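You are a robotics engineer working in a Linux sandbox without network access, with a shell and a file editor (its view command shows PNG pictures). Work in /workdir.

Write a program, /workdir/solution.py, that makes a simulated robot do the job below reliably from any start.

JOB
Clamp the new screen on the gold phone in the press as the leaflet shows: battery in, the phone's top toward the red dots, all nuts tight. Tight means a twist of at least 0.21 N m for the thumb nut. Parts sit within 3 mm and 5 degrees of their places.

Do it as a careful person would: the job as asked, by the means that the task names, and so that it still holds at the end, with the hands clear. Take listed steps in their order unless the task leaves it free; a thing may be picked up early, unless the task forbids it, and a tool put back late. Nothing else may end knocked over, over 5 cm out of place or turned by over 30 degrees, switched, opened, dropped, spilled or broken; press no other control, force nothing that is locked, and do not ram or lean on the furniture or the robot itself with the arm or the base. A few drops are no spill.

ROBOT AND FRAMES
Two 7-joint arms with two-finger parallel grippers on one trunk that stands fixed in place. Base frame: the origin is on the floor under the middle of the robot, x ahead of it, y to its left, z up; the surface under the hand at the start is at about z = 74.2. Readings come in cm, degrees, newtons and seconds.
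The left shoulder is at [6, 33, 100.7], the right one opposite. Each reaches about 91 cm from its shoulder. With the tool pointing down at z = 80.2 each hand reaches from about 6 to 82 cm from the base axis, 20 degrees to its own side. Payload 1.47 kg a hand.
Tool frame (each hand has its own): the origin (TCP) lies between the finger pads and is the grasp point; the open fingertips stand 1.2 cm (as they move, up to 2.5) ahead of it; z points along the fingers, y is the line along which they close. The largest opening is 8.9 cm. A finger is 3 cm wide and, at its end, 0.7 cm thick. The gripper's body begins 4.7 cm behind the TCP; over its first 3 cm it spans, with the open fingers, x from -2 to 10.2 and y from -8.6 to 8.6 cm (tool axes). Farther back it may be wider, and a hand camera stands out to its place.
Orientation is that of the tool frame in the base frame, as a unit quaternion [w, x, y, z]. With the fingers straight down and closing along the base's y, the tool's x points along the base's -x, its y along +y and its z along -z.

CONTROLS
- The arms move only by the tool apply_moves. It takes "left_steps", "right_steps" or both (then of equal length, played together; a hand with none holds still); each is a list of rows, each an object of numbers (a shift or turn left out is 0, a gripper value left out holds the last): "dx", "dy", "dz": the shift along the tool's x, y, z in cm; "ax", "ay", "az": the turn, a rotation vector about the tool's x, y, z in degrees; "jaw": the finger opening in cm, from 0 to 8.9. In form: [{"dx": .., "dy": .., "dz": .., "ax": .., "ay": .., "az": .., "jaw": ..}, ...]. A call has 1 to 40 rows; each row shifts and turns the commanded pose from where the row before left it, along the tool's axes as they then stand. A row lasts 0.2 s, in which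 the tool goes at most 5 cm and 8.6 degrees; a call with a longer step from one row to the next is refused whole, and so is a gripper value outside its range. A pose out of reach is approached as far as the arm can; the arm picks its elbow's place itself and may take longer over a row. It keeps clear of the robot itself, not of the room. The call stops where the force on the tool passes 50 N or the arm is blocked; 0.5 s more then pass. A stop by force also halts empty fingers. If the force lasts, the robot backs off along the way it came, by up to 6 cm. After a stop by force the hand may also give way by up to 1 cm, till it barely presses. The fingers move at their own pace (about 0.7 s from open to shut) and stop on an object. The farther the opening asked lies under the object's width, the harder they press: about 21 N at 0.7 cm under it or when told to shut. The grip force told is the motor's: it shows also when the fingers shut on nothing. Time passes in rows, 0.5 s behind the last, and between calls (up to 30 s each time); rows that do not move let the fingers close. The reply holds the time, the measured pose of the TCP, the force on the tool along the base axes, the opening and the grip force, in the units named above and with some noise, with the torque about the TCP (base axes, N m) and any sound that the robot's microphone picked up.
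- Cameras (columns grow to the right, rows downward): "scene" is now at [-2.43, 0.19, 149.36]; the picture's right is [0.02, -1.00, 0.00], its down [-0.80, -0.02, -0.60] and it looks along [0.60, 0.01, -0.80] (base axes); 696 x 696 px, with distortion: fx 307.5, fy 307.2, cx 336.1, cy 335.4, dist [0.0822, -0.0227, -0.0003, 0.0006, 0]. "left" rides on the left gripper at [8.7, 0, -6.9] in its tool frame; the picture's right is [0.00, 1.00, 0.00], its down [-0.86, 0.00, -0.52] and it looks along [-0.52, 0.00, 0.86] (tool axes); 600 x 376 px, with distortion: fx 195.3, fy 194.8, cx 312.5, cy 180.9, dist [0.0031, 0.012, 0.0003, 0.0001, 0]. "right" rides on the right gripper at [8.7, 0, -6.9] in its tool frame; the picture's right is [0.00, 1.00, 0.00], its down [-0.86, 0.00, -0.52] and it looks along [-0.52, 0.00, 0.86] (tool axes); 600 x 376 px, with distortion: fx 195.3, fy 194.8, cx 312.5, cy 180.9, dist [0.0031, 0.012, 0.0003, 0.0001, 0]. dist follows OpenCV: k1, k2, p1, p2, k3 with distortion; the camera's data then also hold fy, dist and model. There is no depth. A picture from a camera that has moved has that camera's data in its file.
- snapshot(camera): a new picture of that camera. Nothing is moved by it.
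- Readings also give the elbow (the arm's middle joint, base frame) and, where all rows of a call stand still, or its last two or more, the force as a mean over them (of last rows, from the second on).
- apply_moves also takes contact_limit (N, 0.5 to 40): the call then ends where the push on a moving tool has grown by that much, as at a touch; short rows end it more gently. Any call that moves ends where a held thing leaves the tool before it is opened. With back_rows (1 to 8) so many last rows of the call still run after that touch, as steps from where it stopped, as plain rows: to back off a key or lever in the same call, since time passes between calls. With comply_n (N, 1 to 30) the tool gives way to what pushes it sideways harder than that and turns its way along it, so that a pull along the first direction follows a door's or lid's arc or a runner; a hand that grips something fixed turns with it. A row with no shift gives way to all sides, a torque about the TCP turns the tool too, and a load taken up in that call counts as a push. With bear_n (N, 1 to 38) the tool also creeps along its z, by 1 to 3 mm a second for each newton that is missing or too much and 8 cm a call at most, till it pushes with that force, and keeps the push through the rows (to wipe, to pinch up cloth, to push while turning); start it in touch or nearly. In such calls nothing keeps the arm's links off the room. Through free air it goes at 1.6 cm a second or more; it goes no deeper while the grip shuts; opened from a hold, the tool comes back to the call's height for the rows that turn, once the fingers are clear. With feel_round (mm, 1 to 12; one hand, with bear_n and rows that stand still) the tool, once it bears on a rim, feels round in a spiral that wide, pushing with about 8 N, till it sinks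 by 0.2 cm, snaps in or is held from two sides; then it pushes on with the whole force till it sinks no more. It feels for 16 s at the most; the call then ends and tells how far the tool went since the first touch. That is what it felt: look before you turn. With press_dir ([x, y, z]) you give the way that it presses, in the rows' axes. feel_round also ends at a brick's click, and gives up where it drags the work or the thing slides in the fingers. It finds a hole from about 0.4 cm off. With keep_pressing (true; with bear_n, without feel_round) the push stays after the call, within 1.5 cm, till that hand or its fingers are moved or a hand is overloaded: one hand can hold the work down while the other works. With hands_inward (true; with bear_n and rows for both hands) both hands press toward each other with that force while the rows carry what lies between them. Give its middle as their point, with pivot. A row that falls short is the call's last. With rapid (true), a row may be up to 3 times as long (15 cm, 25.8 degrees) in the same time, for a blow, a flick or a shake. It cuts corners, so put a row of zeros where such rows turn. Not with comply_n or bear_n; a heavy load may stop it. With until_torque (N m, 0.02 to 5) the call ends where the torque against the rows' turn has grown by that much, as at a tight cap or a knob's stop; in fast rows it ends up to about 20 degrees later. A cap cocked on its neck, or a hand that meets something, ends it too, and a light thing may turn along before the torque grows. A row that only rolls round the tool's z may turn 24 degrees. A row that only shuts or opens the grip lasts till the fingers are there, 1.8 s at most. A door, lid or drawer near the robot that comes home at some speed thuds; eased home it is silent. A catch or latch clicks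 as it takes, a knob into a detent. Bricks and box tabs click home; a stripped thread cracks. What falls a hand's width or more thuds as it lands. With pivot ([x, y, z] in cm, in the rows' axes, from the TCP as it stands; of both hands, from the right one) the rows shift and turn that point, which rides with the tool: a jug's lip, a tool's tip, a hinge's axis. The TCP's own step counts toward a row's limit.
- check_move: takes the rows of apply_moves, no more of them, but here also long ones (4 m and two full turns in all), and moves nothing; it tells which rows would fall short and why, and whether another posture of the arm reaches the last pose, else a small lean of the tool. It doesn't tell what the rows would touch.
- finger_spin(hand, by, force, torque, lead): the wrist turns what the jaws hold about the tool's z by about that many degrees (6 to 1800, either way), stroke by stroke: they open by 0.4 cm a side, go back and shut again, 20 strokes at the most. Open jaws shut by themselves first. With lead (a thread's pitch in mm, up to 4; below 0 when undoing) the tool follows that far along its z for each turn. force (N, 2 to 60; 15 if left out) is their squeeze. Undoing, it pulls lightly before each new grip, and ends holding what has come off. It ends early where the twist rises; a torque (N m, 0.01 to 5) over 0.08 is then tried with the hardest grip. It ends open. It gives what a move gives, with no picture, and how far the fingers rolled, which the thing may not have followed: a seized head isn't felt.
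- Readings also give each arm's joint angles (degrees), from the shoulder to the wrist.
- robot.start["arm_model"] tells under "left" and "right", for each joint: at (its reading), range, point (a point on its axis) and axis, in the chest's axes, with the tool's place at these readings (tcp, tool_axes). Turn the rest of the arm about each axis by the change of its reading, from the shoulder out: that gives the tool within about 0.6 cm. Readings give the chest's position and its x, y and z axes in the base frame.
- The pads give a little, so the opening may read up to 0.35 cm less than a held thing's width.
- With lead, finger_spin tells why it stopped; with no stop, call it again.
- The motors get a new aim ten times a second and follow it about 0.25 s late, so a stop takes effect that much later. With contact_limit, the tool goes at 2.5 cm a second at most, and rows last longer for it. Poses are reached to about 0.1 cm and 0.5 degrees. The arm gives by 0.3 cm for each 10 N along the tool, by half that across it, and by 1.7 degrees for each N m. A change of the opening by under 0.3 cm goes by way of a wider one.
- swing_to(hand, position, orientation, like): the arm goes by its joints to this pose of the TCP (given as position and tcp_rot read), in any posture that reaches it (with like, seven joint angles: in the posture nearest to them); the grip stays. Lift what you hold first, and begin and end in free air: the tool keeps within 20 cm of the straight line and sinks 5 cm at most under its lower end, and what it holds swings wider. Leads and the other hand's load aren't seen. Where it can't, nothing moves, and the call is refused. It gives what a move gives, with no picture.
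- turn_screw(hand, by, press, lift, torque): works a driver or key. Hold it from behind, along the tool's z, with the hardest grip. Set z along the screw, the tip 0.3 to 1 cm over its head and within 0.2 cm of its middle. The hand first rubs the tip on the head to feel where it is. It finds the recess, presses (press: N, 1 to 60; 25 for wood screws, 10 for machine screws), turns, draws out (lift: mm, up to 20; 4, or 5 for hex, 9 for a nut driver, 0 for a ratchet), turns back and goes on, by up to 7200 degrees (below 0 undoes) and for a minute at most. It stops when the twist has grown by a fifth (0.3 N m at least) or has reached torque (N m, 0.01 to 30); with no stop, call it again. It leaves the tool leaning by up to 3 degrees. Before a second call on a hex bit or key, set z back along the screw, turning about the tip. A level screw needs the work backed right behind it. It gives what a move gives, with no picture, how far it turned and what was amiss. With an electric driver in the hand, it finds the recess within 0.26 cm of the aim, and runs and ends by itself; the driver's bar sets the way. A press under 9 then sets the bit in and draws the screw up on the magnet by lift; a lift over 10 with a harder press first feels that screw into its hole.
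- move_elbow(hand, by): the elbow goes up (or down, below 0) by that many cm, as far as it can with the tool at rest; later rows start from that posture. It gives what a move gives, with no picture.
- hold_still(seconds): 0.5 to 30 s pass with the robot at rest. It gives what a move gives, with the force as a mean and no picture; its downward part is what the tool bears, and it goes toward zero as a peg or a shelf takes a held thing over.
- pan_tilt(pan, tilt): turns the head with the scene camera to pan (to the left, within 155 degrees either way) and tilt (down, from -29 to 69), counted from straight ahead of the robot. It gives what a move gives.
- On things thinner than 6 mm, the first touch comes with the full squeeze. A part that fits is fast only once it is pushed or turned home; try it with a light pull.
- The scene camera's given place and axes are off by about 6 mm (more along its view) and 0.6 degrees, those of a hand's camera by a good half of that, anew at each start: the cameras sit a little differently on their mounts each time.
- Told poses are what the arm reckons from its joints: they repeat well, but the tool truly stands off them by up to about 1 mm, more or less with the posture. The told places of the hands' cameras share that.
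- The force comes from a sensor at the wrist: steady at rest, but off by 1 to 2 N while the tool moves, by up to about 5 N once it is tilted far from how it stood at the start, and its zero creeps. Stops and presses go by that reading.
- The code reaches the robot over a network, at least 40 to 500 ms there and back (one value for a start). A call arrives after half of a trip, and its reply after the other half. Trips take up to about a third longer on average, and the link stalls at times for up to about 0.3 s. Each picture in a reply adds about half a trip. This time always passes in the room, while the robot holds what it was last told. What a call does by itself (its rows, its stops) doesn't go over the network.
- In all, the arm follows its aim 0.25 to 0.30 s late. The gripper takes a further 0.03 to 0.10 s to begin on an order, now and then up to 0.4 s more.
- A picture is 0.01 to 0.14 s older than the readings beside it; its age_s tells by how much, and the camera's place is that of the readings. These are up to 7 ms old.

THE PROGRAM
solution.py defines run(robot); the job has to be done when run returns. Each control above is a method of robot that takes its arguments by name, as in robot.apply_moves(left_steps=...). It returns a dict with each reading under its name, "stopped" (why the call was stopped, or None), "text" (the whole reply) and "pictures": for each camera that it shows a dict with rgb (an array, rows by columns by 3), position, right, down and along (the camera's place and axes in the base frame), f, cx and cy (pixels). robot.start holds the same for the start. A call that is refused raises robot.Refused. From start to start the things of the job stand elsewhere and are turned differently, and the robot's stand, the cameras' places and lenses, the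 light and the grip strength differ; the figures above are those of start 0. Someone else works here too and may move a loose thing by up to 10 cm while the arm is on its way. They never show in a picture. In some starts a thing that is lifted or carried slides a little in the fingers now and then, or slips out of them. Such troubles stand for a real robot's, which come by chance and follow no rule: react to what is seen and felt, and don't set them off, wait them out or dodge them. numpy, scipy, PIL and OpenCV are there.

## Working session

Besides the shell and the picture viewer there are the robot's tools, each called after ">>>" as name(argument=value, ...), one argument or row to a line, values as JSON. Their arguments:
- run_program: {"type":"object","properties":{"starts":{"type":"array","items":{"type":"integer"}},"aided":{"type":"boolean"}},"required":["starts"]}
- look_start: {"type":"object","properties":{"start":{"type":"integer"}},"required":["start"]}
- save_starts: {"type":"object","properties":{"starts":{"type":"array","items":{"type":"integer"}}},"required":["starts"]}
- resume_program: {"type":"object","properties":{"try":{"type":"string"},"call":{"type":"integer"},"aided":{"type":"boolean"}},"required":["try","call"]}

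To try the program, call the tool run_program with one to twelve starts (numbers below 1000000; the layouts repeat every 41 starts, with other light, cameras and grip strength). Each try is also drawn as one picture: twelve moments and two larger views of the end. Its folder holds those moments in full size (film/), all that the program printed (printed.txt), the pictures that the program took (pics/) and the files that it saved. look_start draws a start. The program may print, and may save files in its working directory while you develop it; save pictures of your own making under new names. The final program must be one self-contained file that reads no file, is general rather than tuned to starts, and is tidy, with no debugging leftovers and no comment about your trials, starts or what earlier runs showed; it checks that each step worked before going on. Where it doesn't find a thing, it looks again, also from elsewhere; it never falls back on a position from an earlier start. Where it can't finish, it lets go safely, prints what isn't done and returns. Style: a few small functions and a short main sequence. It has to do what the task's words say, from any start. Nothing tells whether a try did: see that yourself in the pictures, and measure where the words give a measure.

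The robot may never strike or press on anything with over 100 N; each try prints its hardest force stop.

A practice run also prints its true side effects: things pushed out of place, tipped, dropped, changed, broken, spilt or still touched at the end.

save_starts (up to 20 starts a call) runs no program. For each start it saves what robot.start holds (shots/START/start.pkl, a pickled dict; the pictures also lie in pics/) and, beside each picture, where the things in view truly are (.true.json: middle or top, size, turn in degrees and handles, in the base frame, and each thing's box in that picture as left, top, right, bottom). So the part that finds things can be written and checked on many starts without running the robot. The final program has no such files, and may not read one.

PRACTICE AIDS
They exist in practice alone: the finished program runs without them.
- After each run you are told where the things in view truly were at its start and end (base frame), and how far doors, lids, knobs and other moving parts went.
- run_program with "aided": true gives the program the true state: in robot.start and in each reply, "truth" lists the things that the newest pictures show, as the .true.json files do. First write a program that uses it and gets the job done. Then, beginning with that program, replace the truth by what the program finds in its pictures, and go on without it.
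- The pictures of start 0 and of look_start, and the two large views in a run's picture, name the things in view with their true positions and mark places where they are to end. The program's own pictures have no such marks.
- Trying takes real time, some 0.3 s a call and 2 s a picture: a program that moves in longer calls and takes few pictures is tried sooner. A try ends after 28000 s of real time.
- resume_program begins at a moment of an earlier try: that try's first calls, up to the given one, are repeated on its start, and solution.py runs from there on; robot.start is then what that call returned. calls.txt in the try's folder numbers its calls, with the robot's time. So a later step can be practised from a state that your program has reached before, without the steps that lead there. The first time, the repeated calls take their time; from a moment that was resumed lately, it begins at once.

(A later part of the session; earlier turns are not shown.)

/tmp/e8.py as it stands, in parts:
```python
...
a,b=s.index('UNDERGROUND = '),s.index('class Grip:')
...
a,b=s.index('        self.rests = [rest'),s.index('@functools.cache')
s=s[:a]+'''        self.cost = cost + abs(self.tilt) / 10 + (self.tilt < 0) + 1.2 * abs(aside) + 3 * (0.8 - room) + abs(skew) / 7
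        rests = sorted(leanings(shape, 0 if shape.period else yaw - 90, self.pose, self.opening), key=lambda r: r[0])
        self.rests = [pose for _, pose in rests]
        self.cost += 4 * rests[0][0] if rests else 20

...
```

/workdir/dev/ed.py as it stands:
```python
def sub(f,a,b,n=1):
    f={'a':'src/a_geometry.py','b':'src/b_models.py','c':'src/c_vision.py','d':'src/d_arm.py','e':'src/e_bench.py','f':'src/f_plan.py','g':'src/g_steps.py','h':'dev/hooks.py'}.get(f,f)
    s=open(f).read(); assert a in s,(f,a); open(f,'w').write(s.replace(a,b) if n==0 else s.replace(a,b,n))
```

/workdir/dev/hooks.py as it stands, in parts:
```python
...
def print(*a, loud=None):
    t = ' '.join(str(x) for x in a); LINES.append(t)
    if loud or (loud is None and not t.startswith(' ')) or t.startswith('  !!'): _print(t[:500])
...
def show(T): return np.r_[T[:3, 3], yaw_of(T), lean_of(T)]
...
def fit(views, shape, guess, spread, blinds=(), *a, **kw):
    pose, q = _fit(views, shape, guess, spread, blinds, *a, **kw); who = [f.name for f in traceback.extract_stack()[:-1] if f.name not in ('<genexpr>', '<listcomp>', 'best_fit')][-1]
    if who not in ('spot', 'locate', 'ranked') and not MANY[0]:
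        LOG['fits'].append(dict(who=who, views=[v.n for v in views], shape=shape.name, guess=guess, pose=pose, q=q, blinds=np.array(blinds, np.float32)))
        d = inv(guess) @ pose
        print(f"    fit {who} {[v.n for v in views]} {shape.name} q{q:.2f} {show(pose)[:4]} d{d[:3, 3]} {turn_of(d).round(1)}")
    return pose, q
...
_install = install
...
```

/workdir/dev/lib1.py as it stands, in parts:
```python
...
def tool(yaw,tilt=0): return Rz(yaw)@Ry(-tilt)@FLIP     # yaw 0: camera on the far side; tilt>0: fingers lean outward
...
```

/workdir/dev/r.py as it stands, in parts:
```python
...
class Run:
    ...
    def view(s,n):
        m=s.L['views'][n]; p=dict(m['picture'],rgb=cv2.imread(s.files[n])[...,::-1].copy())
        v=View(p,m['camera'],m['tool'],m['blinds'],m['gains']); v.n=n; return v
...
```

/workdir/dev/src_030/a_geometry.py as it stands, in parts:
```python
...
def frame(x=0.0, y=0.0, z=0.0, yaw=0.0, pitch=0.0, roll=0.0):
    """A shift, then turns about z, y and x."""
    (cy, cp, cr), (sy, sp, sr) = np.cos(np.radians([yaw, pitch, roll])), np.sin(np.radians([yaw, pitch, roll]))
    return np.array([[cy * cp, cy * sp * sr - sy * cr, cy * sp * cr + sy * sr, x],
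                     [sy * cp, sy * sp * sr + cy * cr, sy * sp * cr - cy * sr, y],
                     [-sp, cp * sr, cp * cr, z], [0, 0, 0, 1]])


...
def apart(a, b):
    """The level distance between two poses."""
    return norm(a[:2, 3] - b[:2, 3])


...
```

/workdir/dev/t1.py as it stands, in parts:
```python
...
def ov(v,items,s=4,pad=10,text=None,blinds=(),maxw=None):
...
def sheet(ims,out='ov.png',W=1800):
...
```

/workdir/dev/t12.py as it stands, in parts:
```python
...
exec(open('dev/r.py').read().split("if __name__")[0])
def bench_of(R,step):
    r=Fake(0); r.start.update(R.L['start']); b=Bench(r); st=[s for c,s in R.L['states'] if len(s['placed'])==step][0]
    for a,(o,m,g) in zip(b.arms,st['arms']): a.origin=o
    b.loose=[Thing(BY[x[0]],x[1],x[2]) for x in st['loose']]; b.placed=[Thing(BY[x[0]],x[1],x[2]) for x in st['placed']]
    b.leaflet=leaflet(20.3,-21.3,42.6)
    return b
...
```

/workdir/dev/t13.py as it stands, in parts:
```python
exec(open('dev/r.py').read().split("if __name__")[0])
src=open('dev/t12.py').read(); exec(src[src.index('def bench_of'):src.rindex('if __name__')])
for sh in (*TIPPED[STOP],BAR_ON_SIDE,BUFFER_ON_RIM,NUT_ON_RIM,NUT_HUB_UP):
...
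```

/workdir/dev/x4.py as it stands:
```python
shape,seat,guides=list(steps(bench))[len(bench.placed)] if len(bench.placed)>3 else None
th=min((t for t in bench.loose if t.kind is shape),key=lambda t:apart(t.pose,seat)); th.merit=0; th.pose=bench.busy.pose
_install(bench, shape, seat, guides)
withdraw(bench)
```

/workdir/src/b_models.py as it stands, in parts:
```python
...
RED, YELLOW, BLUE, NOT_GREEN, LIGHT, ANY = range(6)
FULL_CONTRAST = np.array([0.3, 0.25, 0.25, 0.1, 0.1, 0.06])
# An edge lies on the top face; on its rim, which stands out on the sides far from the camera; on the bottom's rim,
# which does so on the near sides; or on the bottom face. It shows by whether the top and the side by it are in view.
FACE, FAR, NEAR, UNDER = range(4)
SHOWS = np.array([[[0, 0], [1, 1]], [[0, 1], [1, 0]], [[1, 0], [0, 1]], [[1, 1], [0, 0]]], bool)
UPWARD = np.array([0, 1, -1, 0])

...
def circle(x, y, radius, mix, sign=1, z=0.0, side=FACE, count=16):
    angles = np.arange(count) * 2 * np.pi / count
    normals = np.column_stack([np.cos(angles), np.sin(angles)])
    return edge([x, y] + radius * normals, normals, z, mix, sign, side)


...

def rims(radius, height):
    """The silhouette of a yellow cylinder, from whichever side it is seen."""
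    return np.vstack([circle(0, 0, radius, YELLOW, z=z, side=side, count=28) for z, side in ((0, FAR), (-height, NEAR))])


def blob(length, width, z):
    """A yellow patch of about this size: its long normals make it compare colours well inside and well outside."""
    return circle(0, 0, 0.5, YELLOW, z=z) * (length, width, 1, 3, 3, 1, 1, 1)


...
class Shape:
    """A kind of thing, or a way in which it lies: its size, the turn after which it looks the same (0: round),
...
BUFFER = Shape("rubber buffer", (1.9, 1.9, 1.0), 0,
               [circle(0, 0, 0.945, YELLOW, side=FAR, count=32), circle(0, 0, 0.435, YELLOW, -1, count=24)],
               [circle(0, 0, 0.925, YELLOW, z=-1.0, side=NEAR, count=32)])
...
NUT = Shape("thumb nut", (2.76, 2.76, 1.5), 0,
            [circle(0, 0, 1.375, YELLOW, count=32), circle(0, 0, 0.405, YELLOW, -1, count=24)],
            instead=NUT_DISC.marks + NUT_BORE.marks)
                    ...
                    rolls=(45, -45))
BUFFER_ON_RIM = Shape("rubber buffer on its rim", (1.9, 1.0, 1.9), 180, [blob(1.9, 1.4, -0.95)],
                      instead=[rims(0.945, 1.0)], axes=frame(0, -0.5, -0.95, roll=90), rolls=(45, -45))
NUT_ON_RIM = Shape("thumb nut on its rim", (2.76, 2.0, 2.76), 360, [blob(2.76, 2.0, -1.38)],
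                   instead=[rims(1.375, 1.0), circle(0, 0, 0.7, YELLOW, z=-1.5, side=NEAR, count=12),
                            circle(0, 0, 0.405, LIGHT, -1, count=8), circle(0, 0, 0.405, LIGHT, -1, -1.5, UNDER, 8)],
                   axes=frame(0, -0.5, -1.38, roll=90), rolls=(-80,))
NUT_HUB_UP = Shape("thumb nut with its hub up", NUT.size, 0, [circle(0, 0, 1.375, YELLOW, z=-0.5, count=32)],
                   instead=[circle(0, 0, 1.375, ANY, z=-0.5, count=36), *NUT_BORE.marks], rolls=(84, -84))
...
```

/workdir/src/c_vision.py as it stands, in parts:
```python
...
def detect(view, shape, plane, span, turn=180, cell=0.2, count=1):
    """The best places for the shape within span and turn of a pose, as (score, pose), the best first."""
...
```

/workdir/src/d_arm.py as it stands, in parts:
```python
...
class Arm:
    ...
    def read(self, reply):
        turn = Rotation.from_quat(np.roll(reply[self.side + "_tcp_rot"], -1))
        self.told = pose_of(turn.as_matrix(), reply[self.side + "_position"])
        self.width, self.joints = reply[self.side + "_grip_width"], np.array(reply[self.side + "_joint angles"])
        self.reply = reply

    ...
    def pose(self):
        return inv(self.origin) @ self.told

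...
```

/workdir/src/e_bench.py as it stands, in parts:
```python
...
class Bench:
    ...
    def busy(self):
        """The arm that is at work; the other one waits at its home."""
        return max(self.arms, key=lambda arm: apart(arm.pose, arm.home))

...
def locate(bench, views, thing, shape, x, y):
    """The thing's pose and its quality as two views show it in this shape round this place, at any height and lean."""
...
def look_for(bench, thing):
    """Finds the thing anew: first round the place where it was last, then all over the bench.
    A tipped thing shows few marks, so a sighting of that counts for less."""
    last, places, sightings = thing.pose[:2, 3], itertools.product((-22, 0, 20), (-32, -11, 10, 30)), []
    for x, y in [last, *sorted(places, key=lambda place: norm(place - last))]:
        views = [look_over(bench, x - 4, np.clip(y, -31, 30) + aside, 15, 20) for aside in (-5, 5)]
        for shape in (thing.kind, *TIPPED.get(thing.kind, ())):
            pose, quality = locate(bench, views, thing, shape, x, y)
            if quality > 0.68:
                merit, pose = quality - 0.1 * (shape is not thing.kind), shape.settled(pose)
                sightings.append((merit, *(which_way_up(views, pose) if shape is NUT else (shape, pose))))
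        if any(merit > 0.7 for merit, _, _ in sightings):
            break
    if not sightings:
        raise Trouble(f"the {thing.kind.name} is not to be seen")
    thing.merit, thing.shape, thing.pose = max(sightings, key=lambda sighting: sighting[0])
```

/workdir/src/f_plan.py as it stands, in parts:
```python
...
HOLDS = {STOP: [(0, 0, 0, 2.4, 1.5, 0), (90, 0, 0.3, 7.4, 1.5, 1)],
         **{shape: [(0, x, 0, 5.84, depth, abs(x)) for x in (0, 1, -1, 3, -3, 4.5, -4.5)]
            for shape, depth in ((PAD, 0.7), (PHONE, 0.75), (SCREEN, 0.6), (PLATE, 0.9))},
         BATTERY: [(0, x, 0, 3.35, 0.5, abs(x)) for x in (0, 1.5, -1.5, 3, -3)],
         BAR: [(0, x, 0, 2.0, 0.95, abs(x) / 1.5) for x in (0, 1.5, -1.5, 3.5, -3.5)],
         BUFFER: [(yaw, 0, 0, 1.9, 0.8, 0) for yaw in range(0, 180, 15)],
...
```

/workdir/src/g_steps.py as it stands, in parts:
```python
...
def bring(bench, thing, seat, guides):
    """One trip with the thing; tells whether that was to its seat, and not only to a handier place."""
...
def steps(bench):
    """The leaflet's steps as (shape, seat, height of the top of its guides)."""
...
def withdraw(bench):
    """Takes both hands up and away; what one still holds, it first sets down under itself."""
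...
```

```bash
cd /workdir && grep -v "^       " runs/031_start49/log.txt | cut -c1-150 | sed -n '6,32p'; python - <<'E'
exec(open('dev/r.py').read().split("if __name__")[0])
R=Run('31_49'); print([(n,m['tool'][:2,3].round().tolist()) for n,m in sorted(R.L['views'].items()) if 570<n<600 or 725<n<740])
E
grep -A32 "found thumb nut on its rim" runs/031_start49/log.txt | grep -v "^       " | cut -c1-150
```

```text
 found thumb nut with its hub up [  0.04 -14.52   0.35   2.81   0.  ] 0.79 call 557
  plan thumb nut with its hub up [  0.04 -14.52   0.35   2.81] right yaw 345 tilt 48 open 4.359999999999999 -> [-10.  -15.    0.4  48.8] False
    #558 t1232 r take/jaw [ 2.08 -5.95 14.96 -0.12 20.04] w4.33 g0.1 F[0.1, -0.6, -0.6] T[0.06, 0.0, 0.03]
    #559 t1235 r take/travel/follow [ -1.12 -14.17   8.13 -12.29  48.02] w4.33 g0.0 F[0.2, -0.7, -0.6] T[0.03, -0.04, 0.07]
    #560 t1236 r swing_totravel/straighten/swing [ -0.96 -14.36   8.17 -12.28  47.92] w4.33 g0.0 F[0.0, -0.6, -0.7] T[0.03, -0.05, 0.06]
    #561 t1237 r swing_totravel/straighten/swing [ -0.96 -14.28   8.1  -12.21  47.93] w4.33 g0.0 F[0.0, -0.6, -0.6] T[0.04, -0.05, 0.07]
    #562 t1238 r swing_totravel/straighten/swing [ -0.94 -14.28   8.14 -12.21  47.93] w4.33 g0.1 F[0.2, -0.7, -0.6] T[0.05, -0.05, 0.07]
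    #563 t1240 r swing_totravel/straighten/swing [ -0.93 -14.37   8.12 -12.37  48.03] w4.33 g0.0 F[0.0, -0.9, -0.5] T[0.06, -0.03, 0.1]
    #564 t1241 r take/travel/follow [ -0.98 -14.15   6.85 -12.22  48.03] w4.33 g0.1 F[-0.1, -0.6, -0.5] T[0.05, -0.03, 0.05]
    best find_again [565] thumb nut with its hub up q1.00 [ -0.09 -14.54   0.35   2.81   0.06] d[-0.13 -0.01 -0.  ] [ 0.  0. -0.]
    #566 t1242 r align/move/follow [ -1.09 -14.42   6.72 -12.22  48.03] w4.33 g0.0 F[0.2, -0.6, -0.5] T[0.05, -0.02, 0.06]
    #567 t1244 r take/lower [ -1.12 -14.4    3.65 -12.21  47.93] w4.33 g0.1 F[0.0, -0.6, -0.2] T[0.05, 0.01, 0.06]
    best find_again [565, 568] thumb nut with its hub up q1.00 [ -0.07 -14.53   0.37   2.81   0.08] d[0.01 0.01 0.02] [-0.   0.1  0. ]
    #569 t1245 r align/move/follow [ -1.11 -14.29   3.59 -12.21  47.93] w4.33 g0.1 F[0.0, -0.7, -0.2] T[0.06, 0.0, 0.07]
    #570 t1248 r take/lower [ -1.1  -14.31   1.84 -12.21  47.93] w4.33 g0.0 F[0.0, -0.7, -0.3] T[0.06, -0.01, 0.07]
    #571 t1250 r take/jaw [ -1.19 -14.33   1.86 -12.21  47.93] w2.73 g27.4 F[-0.1, -0.7, -0.3] T[0.05, -0.01, 0.05]
    #572 t1251 r take/move/follow [ -1.15 -14.31   3.85 -12.21  47.93] w2.73 g27.4 F[0.1, -0.9, -1.1] T[0.06, -0.02, 0.09]
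  took 2.73 [-0.34  0.    1.83]
    #573 t1255 r put_down/travel/follow [ -8.76 -15.41   4.6  -19.94  36.43] w2.73 g27.5 F[0.1, -0.7, -0.6] T[0.07, 0.03, -0.05]
    #574 t1256 r swing_totravel/straighten/swing [ -8.73 -15.48   4.54 -19.84  35.98] w2.73 g27.4 F[-0.1, -0.7, -0.4] T[0.08, -0.01, -0.08]
    #575 t1257 r swing_totravel/straighten/swing [ -8.65 -15.5    4.56 -20.14  35.9 ] w2.73 g26.9 F[0.0, -0.8, -0.5] T[0.07, 0.02, -0.08]
    #576 t1258 r put_down/travel/follow [ -8.81 -15.36   3.64 -19.71  36.1 ] w2.73 g27.0 F[0.2, -0.7, -0.3] T[0.07, 0.03, -0.05]
    #577 t1261 r put_down/lower [ -8.82 -15.39   1.69 -19.71  36.1 ] w2.73 g27.3 F[0.1, -0.6, 0.2] T[0.07, 0.02, -0.05] STOP row 10 (right hand): touc
    #578 t1262 r put_down/let_go/jaw [ -8.83 -15.4    1.69 -19.71  36.1 ] w3.51 g0.1 F[0.1, -0.7, -0.1] T[0.07, 0.05, -0.06]
    #579 t1264 r let_go/move/follow [ -8.83 -15.39   4.05 -19.84  35.98] w3.51 g0.0 F[-0.1, -0.6, -0.1] T[0.07, 0.01, -0.06]
    #580 t1265 r rise_to/move/follow [ -8.84 -15.48   9.98 -19.84  35.98] w3.51 g0.1 F[0.1, -0.5, -0.1] T[0.04, 0.03, -0.05]
    #581 t1267 r look_for/look_over/jaw [ -8.82 -15.42  10.   -19.85  36.09] w8.89 g0.0 F[-0.2, -0.6, 0.2] T[0.04, -0.03, -0.06]
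[(583, [-14.0, -20.0]), (585, [-14.0, -10.0]), (587, [-4.0, -16.0]), (589, [-4.0, -6.0]), (591, [-26.0, -16.0]), (594, [-26.0, -6.0]), (598, [-4.0, -36.0]), (727, [16.0, 35.0]), (732, [-14.0, -20.0]), (735, [-14.0, -10.0]), (737, [-4.0, -16.0])]
 found thumb nut on its rim [ -10.87  -14.39    1.51 -109.58    0.  ] 0.62 call 802
  plan thumb nut on its rim [ -10.87  -14.39    1.51 -109.58] right yaw 90 tilt 48 open 4.359999999999999 -> [-10.   -15.     0.52 -64.89] False
    #803 t1859 r take/jaw [-21.98 -40.06  26.9   -0.07   0.  ] w4.37 g0.0 F[0.3, -0.9, -0.4] T[0.11, 0.08, 0.0]
    #804 t1862 l travel/travel/follow [-2.   33.07 25.98  0.34  0.26] w8.89 g0.1 F[-0.6, -1.9, 0.9] T[0.29, -0.09, 0.01]
    #805 t1866 r take/travel/follow [-11.98 -14.21   8.09 -19.56  48.09] w4.37 g0.1 F[0.4, -1.1, -0.4] T[0.08, 0.03, 0.1]
    #806 t1868 r swing_totravel/straighten/swing [-11.9  -14.08   8.28 -19.61  47.97] w4.37 g0.0 F[0.3, -1.1, -0.6] T[0.08, -0.01, 0.1]
    #807 t1870 r swing_totravel/straighten/swing [-11.91 -14.04   8.23 -19.68  47.96] w4.37 g0.0 F[0.5, -1.2, -0.6] T[0.08, 0.01, 0.1]
    #808 t1871 r swing_totravel/straighten/swing [-11.84 -14.07   8.22 -19.61  47.97] w4.37 g0.1 F[0.3, -1.1, -0.5] T[0.07, -0.01, 0.1]
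    #809 t1872 r swing_totravel/straighten/swing [-11.86 -14.06   8.25 -19.75  47.86] w4.37 g0.0 F[0.3, -1.0, -0.3] T[0.06, 0.01, 0.09]
    #810 t1873 r take/travel/follow [-11.81 -14.     6.78 -19.13  48.19] w4.37 g0.1 F[0.3, -1.0, -0.5] T[0.07, 0.01, 0.1]
    best find_again [811] thumb nut on its rim q0.94 [ -10.95  -14.35    1.56 -109.78    0.63] d[-0.01 -0.09  0.05] [ 0.6 -0.1 -0.2]
    #812 t1874 r align/move/follow [-11.97 -14.02   6.87 -19.25  48.03] w4.37 g0.1 F[0.5, -1.0, -0.4] T[0.08, 0.02, 0.09]
    #813 t1876 r take/lower [-11.94 -14.02   4.85 -19.25  48.03] w4.37 g0.0 F[0.1, -0.9, -0.4] T[0.07, -0.02, 0.09]
    best find_again [811, 814] thumb nut on its rim q0.92 [ -11.01  -14.53    1.6  -109.47    0.6 ] d[0.19 0.   0.04] [ 0.6 -0.2  0.3]
    #815 t1878 r align/move/follow [-12.05 -14.15   4.71 -19.25  48.03] w4.37 g0.1 F[0.2, -1.0, -0.4] T[0.07, 0.01, 0.1]
    #816 t1881 r take/lower [-12.06 -14.14   1.89 -19.25  48.03] w4.37 g0.0 F[0.3, -1.3, -0.1] T[0.12, 0.04, 0.14]
    #817 t1884 r take/jaw [-12.06 -14.14   1.9  -19.25  48.03] w2.77 g27.8 F[0.1, -1.0, -0.1] T[0.09, 0.0, 0.12]
    #818 t1885 r take/move/follow [-12.07 -14.1    3.89 -19.25  48.03] w2.77 g27.6 F[0.2, -1.1, -0.8] T[0.09, 0.01, 0.11]
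  took 2.77 [0.53 0.   1.03]
    #819 t1889 r put_down/travel/follow [ -9.89 -14.98   4.51  24.87  31.83] w2.77 g27.3 F[0.2, -0.7, -0.6] T[0.07, 0.04, -0.07]
    #820 t1890 r swing_totravel/straighten/swing [ -9.9  -14.96   4.49  24.84  32.11] w2.77 g27.9 F[0.1, -0.7, -0.5] T[0.08, 0.03, -0.06]
    #821 t1892 r swing_totravel/straighten/swing [ -9.87 -14.99   4.5   24.8   32.13] w2.77 g27.7 F[0.3, -0.6, -0.9] T[0.05, 0.09, -0.07]
    #822 t1892 r put_down/travel/follow [ -9.94 -14.95   3.72  25.45  31.6 ] w2.77 g27.1 F[0.1, -0.4, -0.3] T[0.03, 0.01, -0.02]
    #823 t1896 r put_down/lower [ -9.96 -14.89   1.71  25.24  31.7 ] w2.77 g27.3 F[0.1, -0.5, 0.3] T[0.06, 0.02, -0.03] STOP row 12 (right hand): touc
    #824 t1897 r put_down/let_go/jaw [ -9.97 -14.89   1.71  25.24  31.7 ] w3.59 g0.1 F[0.1, -0.5, -0.1] T[0.04, 0.04, -0.04]
    #825 t1899 r let_go/move/follow [ -9.94 -14.92   5.21  25.23  31.59] w3.59 g0.1 F[0.2, -1.0, -0.3] T[0.1, 0.07, -0.08]
    #826 t1900 r rise_to/move/follow [ -9.95 -14.89  10.04  25.57  31.8 ] w3.59 g0.0 F[0.2, -0.5, 0.1] T[0.05, 0.05, -0.06]
    #827 t1902 r look_for/look_over/jaw [ -9.91 -14.94   9.99  25.45  31.91] w8.89 g0.0 F[0.3, -0.6, 0.0] T[0.07, 0.06, -0.05]
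    #828 t1904 r look_over/travel/follow [-13.99 -20.11  15.01  -0.24  19.81] w8.89 g0.1 F[0.0, -1.5, -0.6] T[0.18, 0.01, 0.08]
    #830 t1907 r look_over/travel/follow [-13.95 -10.02  15.05  -0.24  19.81] w8.89 g0.0 F[0.3, -1.0, -0.3] T[0.14, 0.03, 0.07]
    fit which_way_up [829, 831] disc of a thumb nut q1.00 [-11.14 -15.69   0.32  -0.27] d[0.01 0.   0.04] [-0.  0. -0.]
    fit which_way_up [829, 831] bore of a thumb nut q0.97 [-11.18 -15.7    0.18  -0.27] d[-0.03 -0.01 -0.11] [ 0. -0.  0.]
 found thumb nut [-11.15 -15.7    0.29  -0.27   0.  ] 0.99 call 831
```

```bash
cd /workdir && cat > dev/t15.py <<'E'
exec(open('dev/r.py').read().split("if __name__")[0])
R=Run('31_49'); P=frame(-10.97,-14.45,1.56,-109.6); ims=[]
for a in ('583,585','587,589','591,594','732,735'):
    vs=[R.view(int(n)) for n in a.split(',')]
    p,q=fit(vs,NUT_ON_RIM,P,(0.5,0.5,0.5,4,6,6)); print(a,show(p),round(q,2),[round(fit([v],NUT_ON_RIM,p,(.01,.01,.01,.01,.01,.01))[1],2) for v in vs])
    ims+=[ov(v,[(NUT_ON_RIM,p)],maxw=300,text=f'{v.n} {q:.2f}') for v in vs]
    for v in vs: print('  ',[(round(s,2),show(p)[:4].round(1).tolist()) for s,p in detect(v,NUT_ON_RIM,frame(-10,-15,-1.2+2.76),(14,14),count=3)])
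sheet(ims)
E
python dev/t15.py
```

```text
583,585 [ -10.81  -14.37    2.25 -110.68    5.11] 0.61 [np.float64(0.5), np.float64(0.79)]
   [(1.0, [-11.2, -15.0, 1.6, -81.0]), (0.89, [-3.2, -2.8, 1.6, -12.0]), (0.81, [-3.4, -1.2, 1.6, -63.0])]
   [(1.0, [-11.4, -15.0, 1.6, -81.0]), (0.89, [-3.8, -3.8, 1.6, -51.0]), (0.87, [-1.2, -3.8, 1.6, -105.0])]
587,589 [ -10.76  -14.29    1.78 -112.7     6.88] 0.51 [np.float64(0.36), np.float64(0.34)]
   [(1.0, [-11.8, -14.8, 1.6, -81.0]), (0.99, [4.0, -3.2, 1.6, -177.0]), (0.88, [-5.0, -2.2, 1.6, -129.0])]
   [(1.0, [-11.6, -15.2, 1.6, -81.0]), (0.99, [-6.8, -3.6, 1.6, -132.0]), (0.96, [-10.8, -13.8, 1.6, -126.0])]
591,594 [ -10.8   -14.49    1.47 -108.96    5.24] 0.63 [np.float64(0.4), np.float64(0.62)]
   [(1.0, [-11.0, -15.0, 1.6, -81.0]), (0.83, [-10.2, -13.6, 1.6, -57.0])]
   [(1.0, [-11.0, -15.0, 1.6, -81.0]), (0.8, [-10.2, -13.6, 1.6, -36.0]), (0.41, [-9.4, -15.2, 1.6, 147.0])]
732,735 [ -10.81  -14.42    2.29 -110.16    4.6 ] 0.64 [np.float64(0.52), np.float64(0.79)]
   [(1.0, [-11.4, -15.0, 1.6, -81.0]), (0.9, [-10.6, -13.6, 1.6, 123.0]), (0.9, [-3.2, -2.8, 1.6, -12.0])]
   [(1.0, [-11.4, -15.0, 1.6, -81.0]), (0.89, [-3.6, -3.8, 1.6, -72.0]), (0.87, [-1.2, -3.8, 1.6, -108.0])]
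```

View /workdir/ov.png

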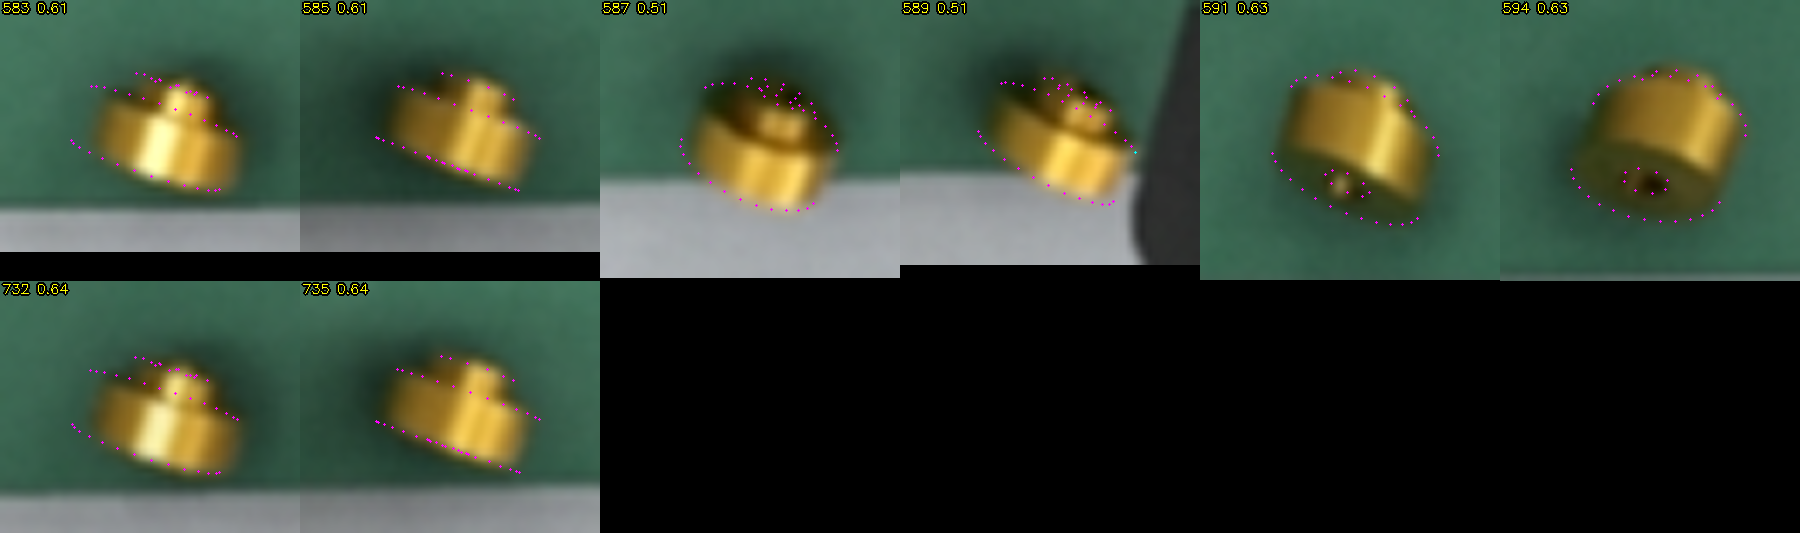

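```bash
cd /workdir && cat > dev/t15.py <<'E'
exec(open('dev/r.py').read().split("if __name__")[0])
src=open('dev/t12.py').read(); exec(src[src.index('def bench_of'):src.rindex('if __name__')])
SHOWS=np.array([*SHOWS,[[0,1],[0,1]],[[0,1],[0,1]]],bool); UPWARD=np.r_[UPWARD,9,-9]; BRIM,FOOT=4,5
def mk(ins): return Shape("r",(2.76,2.0,2.76),360,NUT_ON_RIM.marks,instead=ins,axes=frame(0,-0.5,-1.38,roll=90),rolls=(-80,))
def arcs(m,m2=None): return [circle(0,0,1.375,m,side=BRIM,count=32),circle(0,0,1.375,m,z=-1,side=FOOT,count=32),circle(0,0,0.7,m,z=-1.5,side=FOOT,count=16)]
M=dict(yel=mk(arcs(YELLOW)),any=mk(arcs(ANY)),anyb=mk(arcs(ANY)+[circle(0,0,0.405,ANY,count=8),circle(0,0,0.405,ANY,1,-1.5,UNDER,8)]))
keep=sys.argv[1].split(',')
for r,step,near,pairs in (('31_49',None,(7,-14),'583,585 587,589 591,594 555,557 829,831'),('30_42',14,(14.3,-1.7),'510,512 522,525 543,546 551,554 486,488')):
    R=Run(r); b=bench_of(Run('30_49') if step is None else R,step or 16); th=min((t for t in b.loose if t.kind is NUT),key=lambda t:apart(t.pose,frame(*near)))
    for a in pairs.split():
        views=[R.view(int(n)) for n in a.split(',')]; c=np.mean([v.tool[:2,3] for v in views],0)+(4,0); out=''
        for k in keep:
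            NUT_ON_RIM=sh=M[k]; pose,q=locate(b,views,th,sh,*c); q2=fit(views,sh,pose@frame(yaw=180),(.5,.5,.5,4,6,6))[1]
            out+=f' | {k} {show(pose).round(1)} q{q:.2f} flip {q2:.2f}'
        print(r,a,out,flush=True)
E
(python dev/t15.py anyb > /tmp/a.txt 2>&1 &); python dev/t15.py yel,any; cat /tmp/a.txt
```

```text
31_49 583,585  | yel [ -11.   -14.7    2.  -105.4    3. ] q0.75 flip 0.61 | any [ -10.9  -14.6    2.2 -109.8    9.7] q0.81 flip 0.59
31_49 587,589  | yel [ -10.8  -14.5    1.8 -106.9    4.8] q0.71 flip 0.66 | any [ -10.8  -14.5    1.8 -108.4    0.7] q0.79 flip 0.79
31_49 591,594  | yel [ -11.   -14.4    1.8 -111.1    3.2] q0.59 flip 0.49 | any [ -11.   -14.3    1.7 -110.2    1.7] q0.76 flip 0.67
31_49 555,557  | yel [ -0.3 -14.4   1.6  92.   14.9] q0.58 flip 0.47 | any [   0.4  -14.7    0.9 -115.6    1.8] q0.51 flip 0.38
31_49 829,831  | yel [-11.7 -16.1   1.3  99.8  22.6] q0.53 flip 0.40 | any [  4.1  -7.    4.6 -25.2   7.3] q0.52 flip 0.35
30_42 510,512  | yel [-9.6 19.9  1.9 69.9  3.8] q0.52 flip 0.44 | any [-9.6 20.   2.  59.6  3.8] q0.83 flip 0.75
30_42 522,525  | yel [  -9.6   20.     2.  -119.7    4.2] q0.77 flip 0.57 | any [  -9.6   20.     2.1 -119.6    0.9] q0.88 flip 0.69
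30_42 543,546  | yel [-9.5 20.   2.  63.7  5.5] q0.70 flip 0.65 | any [  -9.5   20.1    2.1 -119.5    2.4] q0.90 flip 0.81
30_42 551,554  | yel [  -9.6   20.     2.1 -116.8    5.7] q0.57 flip 0.32 | any [  -9.5   20.1    2.1 -120.6    4.6] q0.71 flip 0.61
30_42 486,488  | yel [-3.8 -4.9  6.1 -8.8  8. ] q0.32 flip 0.17 | any [  3.   -5.3   9.6 -88.9   3.2] q0.54 flip 0.47
31_49 583,585  | anyb [ -11.   -14.8    2.2 -110.2    4.7] q0.71 flip 0.60
31_49 587,589  | anyb [ -10.7  -14.4    1.8 -108.6    2.2] q0.67 flip 0.72
31_49 591,594  | anyb [ -11.   -14.3    1.7 -110.1    1.8] q0.75 flip 0.61
31_49 555,557  | anyb [  0.5 -14.6   1.  -88.4   6.8] q0.57 flip 0.46
31_49 829,831  | anyb [-11.  -16.2   1.5 174.2  13.4] q0.53 flip 0.33
30_42 510,512  | anyb [  -9.6   19.8    2.  -120.4    9.2] q0.84 flip 0.75
30_42 522,525  | anyb [  -9.6   20.     2.  -120.     1.6] q0.86 flip 0.60
30_42 543,546  | anyb [  -9.5   20.     2.  -119.5    0.2] q0.86 flip 0.69
30_42 551,554  | anyb [  -9.6   20.     2.1 -120.     2.2] q0.80 flip 0.56
30_42 486,488  | anyb [  3.2  -4.    4.9 -89.    2.8] q0.72 flip 0.47
```

```bash
cd /workdir && cat > /tmp/e9.py <<'E'
exec(open('dev/ed.py').read())
s=open('src/b_models.py').read()
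a,b=s.index('# An edge lies on the top face'),s.index('UPWARD = ')
s=s[:a]+'''# An edge lies on the top face; on its rim, which stands out on the sides far from the camera; on the bottom's rim,
# which does so on the near sides; or it bounds a shiny side. It shows by whether the top and that side are in view.
FACE, FAR, NEAR, SIDE = range(4)
SHOWS = np.array([[[0, 0], [1, 1]], [[0, 1], [1, 0]], [[1, 0], [0, 1]], [[0, 1], [0, 1]]], bool)
'''+s[b:]
a,b=s.index('def rims('),s.index('def blob(')
s=s[:a]+s[b:]
a,b=s.index('BUFFER_ON_RIM = '),s.index('NUT_HUB_UP = ')
s=s[:a]+'''BUFFER_ON_RIM = Shape("rubber buffer on its rim", (1.9, 1.0, 1.9), 180, [blob(1.9, 1.4, -0.95)],
                      instead=[circle(0, 0, 0.945, YELLOW, 1, z, side, 28) for z, side in ((0, FAR), (-1, NEAR))],
                      axes=frame(0, -0.5, -0.95, roll=90), rolls=(45, -45))
NUT_ON_RIM = Shape("thumb nut on its rim", (2.76, 2.0, 2.76), 360, [blob(2.76, 2.0, -1.38)],
                   instead=[circle(0, 0, r, ANY, 1, z, SIDE, int(24 * r)) for r, z in ((1.38, 0), (1.38, -1), (0.7, -1.5))],
                   axes=frame(0, -0.5, -1.38, roll=90), rolls=(-80,))
'''+s[b:]
open('src/b_models.py','w').write(s)
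sub('e','quality - 0.1 * (shape','quality - 0.05 * (shape')
E
python /tmp/e9.py; grep -n "UNDER" dev/*.py | cut -c1-60; python dev/build.py until 0 extra dev/x4.py 30_49:16:552 30_46:9:285 30_54:9:296 30_42:14:464 30_59:4:181 | tail -1
```

```text
dev/t15.py:6:M=dict(yel=mk(arcs(YELLOW)),any=mk(arcs(ANY)),a
1512 lines
```

>>> resume_program(
  try="runs/030_start46",
  call=285,
)

```text
start 46: the program ran to its end; ended at 649 s after 59 calls; force stops 0; side effects: none; picture: runs/032_start46/film.png
truly, at the start (base frame, cm): end stop middle [48.8, -21.0, 75.3], turned -157.0 degrees; end stop middle [45.7, -10.7, 75.1], turned 27.0 degrees; silicone pad middle [50.7, 15.1, 75.7], turned -79.0 degrees; silicone pad middle [66.3, 18.3, 75.7], turned -78.0 degrees; open phone middle [48.9, 23.9, 75.7], turned -79.0 degrees; flat battery pack middle [47.1, 32.7, 75.6], turned -78.0 degrees; new screen middle [64.5, 27.1, 75.6], turned -78.0 degrees; press plate middle [62.8, 35.9, 76.0], turned -78.0 degrees; clamp bar middle [62.6, -18.5, 74.8], turned 98.0 degrees; clamp bar middle [71.6, -31.3, 74.8], turned 35.0 degrees; rubber buffer middle [43.7, -35.6, 74.5], turned 149.0 degrees; rubber buffer middle [84.4, -31.3, 74.5], turned 45.0 degrees; rubber buffer middle [52.3, 7.9, 74.7], turned -28.0 degrees; rubber buffer middle [79.7, -13.2, 74.7], turned 5.0 degrees; thumb nut middle [55.9, -9.2, 74.9], turned 99.0 degrees; thumb nut middle [70.3, -17.6, 74.9], turned -21.0 degrees
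truly, at the end (base frame, cm): end stop middle [56.2, -0.5, 76.5], turned 90.0 degrees; end stop middle [69.9, -0.5, 76.5], turned -90.0 degrees; silicone pad middle [63.0, -0.5, 77.1], turned -90.0 degrees; silicone pad middle [63.0, -0.5, 75.6], turned -90.0 degrees; open phone middle [63.1, -0.5, 76.2], turned -90.0 degrees; flat battery pack middle [62.6, -1.5, 76.2], turned -90.0 degrees; new screen middle [63.1, -0.5, 76.7], turned -90.0 degrees; press plate middle [63.1, -0.5, 77.8], turned -90.0 degrees; clamp bar middle [66.9, -0.4, 78.9], turned -90.0 degrees; clamp bar middle [59.3, -0.4, 78.9], turned 90.0 degrees; rubber buffer middle [43.7, -35.6, 74.5], turned 149.0 degrees; rubber buffer middle [84.4, -31.3, 74.5], turned 45.0 degrees; rubber buffer middle [52.3, 7.9, 74.7], turned -28.0 degrees; rubber buffer middle [79.7, -13.2, 74.7], turned 5.0 degrees; thumb nut middle [55.9, -9.2, 74.9], turned 99.0 degrees; thumb nut middle [70.3, -17.6, 74.9], turned -21.0 degrees
 found clamp bar on its side [  1.64 -31.4    0.41  31.43   0.  ] 0.89 call 292
 found clamp bar [-21.46 -10.88  -0.31  31.65   0.  ] 1.0 call 319
end call 344 real 194
```

>>> resume_program(
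  try="runs/030_start59",
  call=181,
)

```text
start 59: the program ran to its end; ended at 376 s after 21 calls; force stops 0; side effects: none; picture: runs/033_start59/film.png
truly, at the start (base frame, cm): end stop middle [74.3, -31.0, 75.3], turned -5.0 degrees; end stop middle [38.1, 3.8, 75.1], turned 137.0 degrees; silicone pad middle [52.5, 22.0, 75.8], turned -96.0 degrees; silicone pad middle [68.4, 20.2, 75.8], turned -96.0 degrees; open phone middle [53.5, 31.0, 75.8], turned -96.0 degrees; flat battery pack middle [54.5, 39.9, 75.7], turned -96.0 degrees; new screen middle [69.4, 29.2, 75.6], turned -96.0 degrees; press plate middle [70.4, 38.1, 76.0], turned -96.0 degrees; clamp bar middle [56.0, -27.3, 74.8], turned -13.0 degrees; clamp bar middle [68.7, -11.9, 74.8], turned -109.0 degrees; rubber buffer middle [71.8, -24.3, 74.7], turned -44.0 degrees; rubber buffer middle [53.4, -3.3, 74.7], turned 35.0 degrees; rubber buffer middle [71.1, 0.6, 74.7], turned -34.0 degrees; rubber buffer middle [47.8, 5.4, 74.7], turned 113.0 degrees; thumb nut middle [51.6, -34.9, 74.9], turned -121.0 degrees; thumb nut middle [34.2, -8.3, 74.7], turned 0.0 degrees
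truly, at the end (base frame, cm): end stop middle [51.2, 4.5, 76.5], turned 90.0 degrees; end stop middle [64.8, 4.5, 76.5], turned -90.0 degrees; silicone pad middle [68.4, 20.2, 75.7], turned -96.0 degrees; open phone middle [58.0, 4.5, 76.2], turned -90.0 degrees; flat battery pack middle [57.5, 3.6, 76.2], turned -90.0 degrees; new screen middle [69.4, 29.2, 75.6], turned -96.0 degrees; press plate middle [70.4, 38.1, 76.0], turned -96.0 degrees; clamp bar middle [56.0, -27.3, 74.8], turned -13.0 degrees; clamp bar middle [68.7, -11.9, 74.8], turned -109.0 degrees; rubber buffer middle [71.8, -24.3, 74.7], turned -44.0 degrees; rubber buffer middle [53.0, -12.9, 74.7], turned 51.0 degrees; rubber buffer middle [71.1, 0.6, 74.7], turned -34.0 degrees; rubber buffer middle [47.8, 5.4, 74.7], turned 113.0 degrees; thumb nut middle [51.6, -34.9, 74.9], turned -121.0 degrees; thumb nut middle [34.2, -8.3, 74.7], turned 0.0 degrees; thumb nut middle [47.8, -6.3, 74.9], turned -164.0 degrees
 found battery [-0.52 -1.84  1.37  0.2   6.32] 0.94 call 187
end call 202 real 45
```

```bash
cd /workdir && grep "== step 1[01]" runs/030_start41/log.txt; cat > dev/x5.py <<'E'
shape,seat,guides=list(steps(bench))[len(bench.placed)]
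th=min((t for t in bench.loose if t.kind is shape),key=lambda t:apart(t.pose,seat))
if shape is BUFFER:
    th.shape=Shape("flipper",BUFFER.size,0,BUFFER.marks,rolls=(86,-86)); HOLDS[th.shape]=HOLDS[BUFFER]
    bring(bench,th,seat,guides)
else:
    th.merit=0; th.pose=bench.busy.pose
_install(bench, shape, seat, guides)
withdraw(bench)
E
C=$(grep "== step 10" runs/030_start41/log.txt | awk '{print $7}'); echo $C; python dev/build.py until 0 extra dev/x5.py 30_54:9:296 30_42:14:464 30_41:10:$C
```

```text
 == step 10 rubber buffer call 292 t 382/438 real 558
 == step 11 rubber buffer call 310 t 382/464 real 593
292
#296 t544 r insert/travel/follow [ 16.3  -29.81  11.11   1.03  16.44] w1.15 g0.0 F[0.3, 0.0, 0.8] T[0.06, 0.03, -0.01] STOP row 9 (right hand): the held thing left the tool
#464 t727 l swing_totravel/straighten/swing [-2.04 33.   26.13 -0.03  0.23] w1.88 g0.0 F[0.0, -0.2, 0.5] T[0.01, 0.01, -0.02] STOP stopped (left hand): the held thing left the toolTraceback (most recent call last):
  File "/workdir/dev/build.py", line 16, in <module>
    st=[s_ for c,s_ in L['states'] if len(s_['placed'])==int(k)][0]; line=[c[1] for c in L['calls'] if c[0]==int(call)][0]; print(line[:200])
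                                                                          ~~~~~~~~~~~~~~~~~~~~~~~~~~~~~~~~~~~~~~~~~~~~~^^^
IndexError: list index out of range
```

>>> resume_program(
  try="runs/030_start42",
  call=464,
)

```text
start 42: the program ran to its end; ended at 979 s after 60 calls; force stops 0; side effects: none; picture: runs/034_start42/film.png
truly, at the start (base frame, cm): end stop middle [37.5, -30.5, 75.1], turned -34.0 degrees; end stop middle [66.8, -20.2, 75.3], turned -56.0 degrees; silicone pad middle [51.0, 16.2, 75.7], turned -93.0 degrees; silicone pad middle [67.0, 15.5, 75.7], turned -93.0 degrees; open phone middle [51.4, 25.1, 75.8], turned -93.0 degrees; flat battery pack middle [51.8, 34.1, 75.7], turned -93.0 degrees; new screen middle [67.4, 24.4, 75.6], turned -93.0 degrees; press plate middle [67.7, 33.4, 76.0], turned -93.0 degrees; clamp bar middle [40.4, -17.3, 74.7], turned 1.0 degrees; clamp bar middle [57.3, -17.8, 74.8], turned 56.0 degrees; rubber buffer middle [45.1, -30.0, 74.6], turned -120.0 degrees; rubber buffer middle [49.2, -41.1, 74.7], turned -71.0 degrees; rubber buffer middle [43.4, 3.5, 74.5], turned 38.0 degrees; rubber buffer middle [74.8, -23.3, 74.7], turned -28.0 degrees; thumb nut middle [37.8, 1.7, 74.7], turned 42.0 degrees; thumb nut middle [73.8, -7.4, 74.9], turned -110.0 degrees
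truly, at the end (base frame, cm): end stop middle [51.2, -0.5, 76.5], turned 90.0 degrees; end stop middle [64.9, -0.4, 76.5], turned -90.0 degrees; silicone pad middle [58.1, -0.4, 75.6], turned -90.0 degrees; silicone pad middle [58.0, -0.5, 77.1], turned -90.0 degrees; open phone middle [58.0, -0.4, 76.2], turned -90.0 degrees; flat battery pack middle [57.5, -1.4, 76.2], turned -90.0 degrees; new screen middle [58.1, -0.4, 76.7], turned -90.0 degrees; press plate middle [58.0, -0.5, 77.8], turned -90.0 degrees; clamp bar middle [54.3, -0.4, 78.9], turned 90.0 degrees; clamp bar middle [61.7, -0.5, 78.9], turned 90.0 degrees; rubber buffer middle [54.2, -5.3, 80.0], turned -99.0 degrees; rubber buffer middle [54.2, 4.3, 80.0], turned -120.0 degrees; rubber buffer middle [61.8, 4.2, 80.0], turned 39.0 degrees; rubber buffer middle [61.7, -5.3, 80.0], turned -8.0 degrees; thumb nut middle [37.8, 1.7, 74.7], turned 42.0 degrees; thumb nut middle [61.8, 4.3, 81.2], turned -35.0 degrees
end call 524 real 465
```

```bash
cd /workdir && cat runs/034_start42/printed.txt | cut -c1-200 | head; grep -v "^       " runs/034_start42/log.txt | cut -c1-140 | head -30
```

```text
end call 524 real 465
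  plan thumb nut [15.89 -6.93  0.21  0.  ] right yaw 45 tilt 0 open 4.359999999999999 -> [-10.   -15.     0.2  -22.44] False
    #465 t730 r take/jaw [-21.98 -39.98  27.02   0.02   0.26] w4.32 g0.2 F[0.2, -0.6, -0.2] T[0.09, 0.01, 0.0]
    #466 t735 r take/travel/follow [15.24 -7.65  7.55 44.94  0.11] w4.32 g0.1 F[0.1, -0.2, -0.1] T[0.01, -0.02, 0.0]
    #467 t736 r swing_totravel/straighten/swing [15.27 -7.53  7.57 45.04  0.11] w4.32 g0.3 F[0.2, -0.7, -0.1] T[0.08, 0.01, 0.0]
    #468 t738 r take/travel/follow [15.25 -7.6   6.47 45.04  0.11] w4.32 g0.1 F[0.0, -0.5, 0.0] T[0.06, -0.04, 0.01]
    best find_again [469] thumb nut q1.00 [15.86 -6.9   0.38 -0.    0.68] d[-0.03  0.03  0.16] [-0.6  0.3 -0. ]
    #470 t739 r align/move/follow [15.22 -7.49  6.64 45.04  0.16] w4.32 g0.0 F[0.2, -0.5, 0.2] T[0.06, 0.0, 0.0]
    #471 t741 r take/lower [15.21 -7.48  3.26 45.04  0.11] w4.32 g0.0 F[0.0, -0.7, 0.0] T[0.09, -0.03, 0.0]
    best find_again [469, 472] thumb nut q1.00 [15.85 -6.89  0.36 -0.    0.81] d[-0.01  0.01 -0.02] [-0.6  0.5  0. ]
    #473 t742 r align/move/follow [15.21 -7.6   3.33 44.94  0.11] w4.32 g0.1 F[0.1, -0.7, -0.2] T[0.09, -0.01, 0.0]
    #474 t743 r align/move/follow [15.2  -7.49  3.17 45.04  0.11] w4.32 g0.1 F[0.2, -1.0, -0.4] T[0.14, 0.02, 0.0]
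    #475 t745 r take/lower [15.22 -7.49  1.62 45.04  0.11] w4.32 g0.1 F[0.0, -0.7, 0.0] T[0.09, -0.01, -0.01]
    #476 t746 r take/jaw [15.22 -7.49  1.62 45.04  0.11] w2.76 g21.9 F[-0.1, -0.7, 0.2] T[0.09, -0.01, -0.01]
    #477 t748 r take/move/follow [15.2  -7.48  3.55 45.04  0.11] w2.76 g21.4 F[0.3, -0.6, -0.9] T[0.07, 0.03, -0.01]
  took 2.76 [0.87 0.   1.26]
    #478 t751 r put_down/travel/follow [-10.89 -15.42   4.38  22.86   0.11] w2.76 g22.0 F[0.2, -0.9, -0.7] T[0.11, 0.02, 0.0]
    #479 t752 r put_down/travel/follow [-10.85 -15.34   3.36  22.5    0.16] w2.76 g21.6 F[-0.1, -0.5, -1.0] T[0.06, -0.01, -0.01]
    #480 t755 r put_down/lower [-10.75 -15.35   1.63  22.28   0.26] w2.76 g22.1 F[0.0, -0.4, 0.4] T[0.03, -0.02, 0.0] STOP row 10 (right han
    #481 t756 r put_down/let_go/jaw [-10.87 -15.34   1.63  22.28   0.26] w3.6 g0.0 F[-0.1, -0.8, -0.3] T[0.09, -0.03, -0.01]
    #482 t757 r let_go/move/follow [-10.77 -15.36   3.8   22.28   0.23] w3.6 g0.0 F[0.1, -0.6, -0.4] T[0.08, 0.0, -0.01]
  plan thumb nut [-10.   -15.     0.2  -22.44] right yaw 30 tilt 0 open 4.359999999999999 -> [ 3.8   4.8   6.55 90.  ] True
    #483 t759 r take/jaw [-10.88 -15.35   3.81  22.28   0.23] w4.4 g0.0 F[0.1, -0.5, -0.5] T[0.07, 0.0, -0.01]
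    #484 t760 r take/travel/follow [-10.12 -15.     6.5    7.7    0.16] w4.4 g0.0 F[0.0, -0.8, 0.0] T[0.12, -0.01, -0.01]
    best find_again [485] thumb nut q0.95 [ -9.96 -15.07   0.35 -22.43   0.83] d[ 0.06 -0.05  0.15] [-0.6  0.5  0. ]
    #486 t761 r align/move/follow [-10.   -15.07   6.76   7.7    0.11] w4.4 g0.1 F[0.1, -0.6, -0.2] T[0.07, -0.01, 0.0]
    #487 t763 r take/lower [ -9.96 -15.07   3.34   7.7    0.  ] w4.4 g0.0 F[-0.1, -0.9, 0.1] T[0.11, -0.04, 0.0]
    best find_again [485, 488] thumb nut q0.96 [ -9.94 -15.07   0.37 -22.43   0.55] d[0.02 0.   0.03] [-0.5 -0.2  0. ]
    #489 t766 r take/lower [ -9.96 -15.07   1.69   7.7    0.  ] w4.4 g0.1 F[0.2, -0.9, 0.1] T[0.12, 0.01, 0.01]
    #490 t767 r take/jaw [ -9.96 -15.08   1.69   7.7    0.  ] w2.76 g22.0 F[-0.1, -0.6, -0.1] T[0.06, -0.03, 0.01]
    #491 t769 r take/move/follow [-10.   -15.1    3.7    7.7    0.11] w2.76 g22.2 F[0.0, -0.6, -0.4] T[0.06, -0.02, 0.0]
```

```bash
cd /workdir && sed -i 's/th.merit=0; th.pose=bench.busy.pose/th.merit=0; th.pose=bench.busy.pose if shape is BAR else frame(-2,19)/' dev/x5.py && python dev/r.py 30_41 calls 289 293 | cut -c1-100;  python dev/build.py until 0 extra dev/x5.py 30_54:9:296 30_42:14:464 30_41:10:291 | tail -1
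```

```text
#289 t435 r let_go/jaw [-3.69 -0.07  5.52 89.93  0.77] w2.85 g0.0 F[-0.2, 0.3, 0.3] T[-0.06, -0.04, 
#290 t436 r let_go/move/follow [-3.73 -0.04  7.44 89.93  0.77] w2.85 g0.0 F[-0.4, 0.2, -0.3] T[-0.04
#291 t438 r check_seat/move/follow [-3.71 -0.03 10.43 89.77  0.77] w2.85 g0.0 F[-0.2, 0.4, -0.3] T[-
#293 t439 r take/jaw [-3.71 -0.03 10.45 89.77  0.77] w3.51 g0.1 F[0.0, 0.3, -0.1] T[-0.04, -0.01, 0.
1512 lines
```

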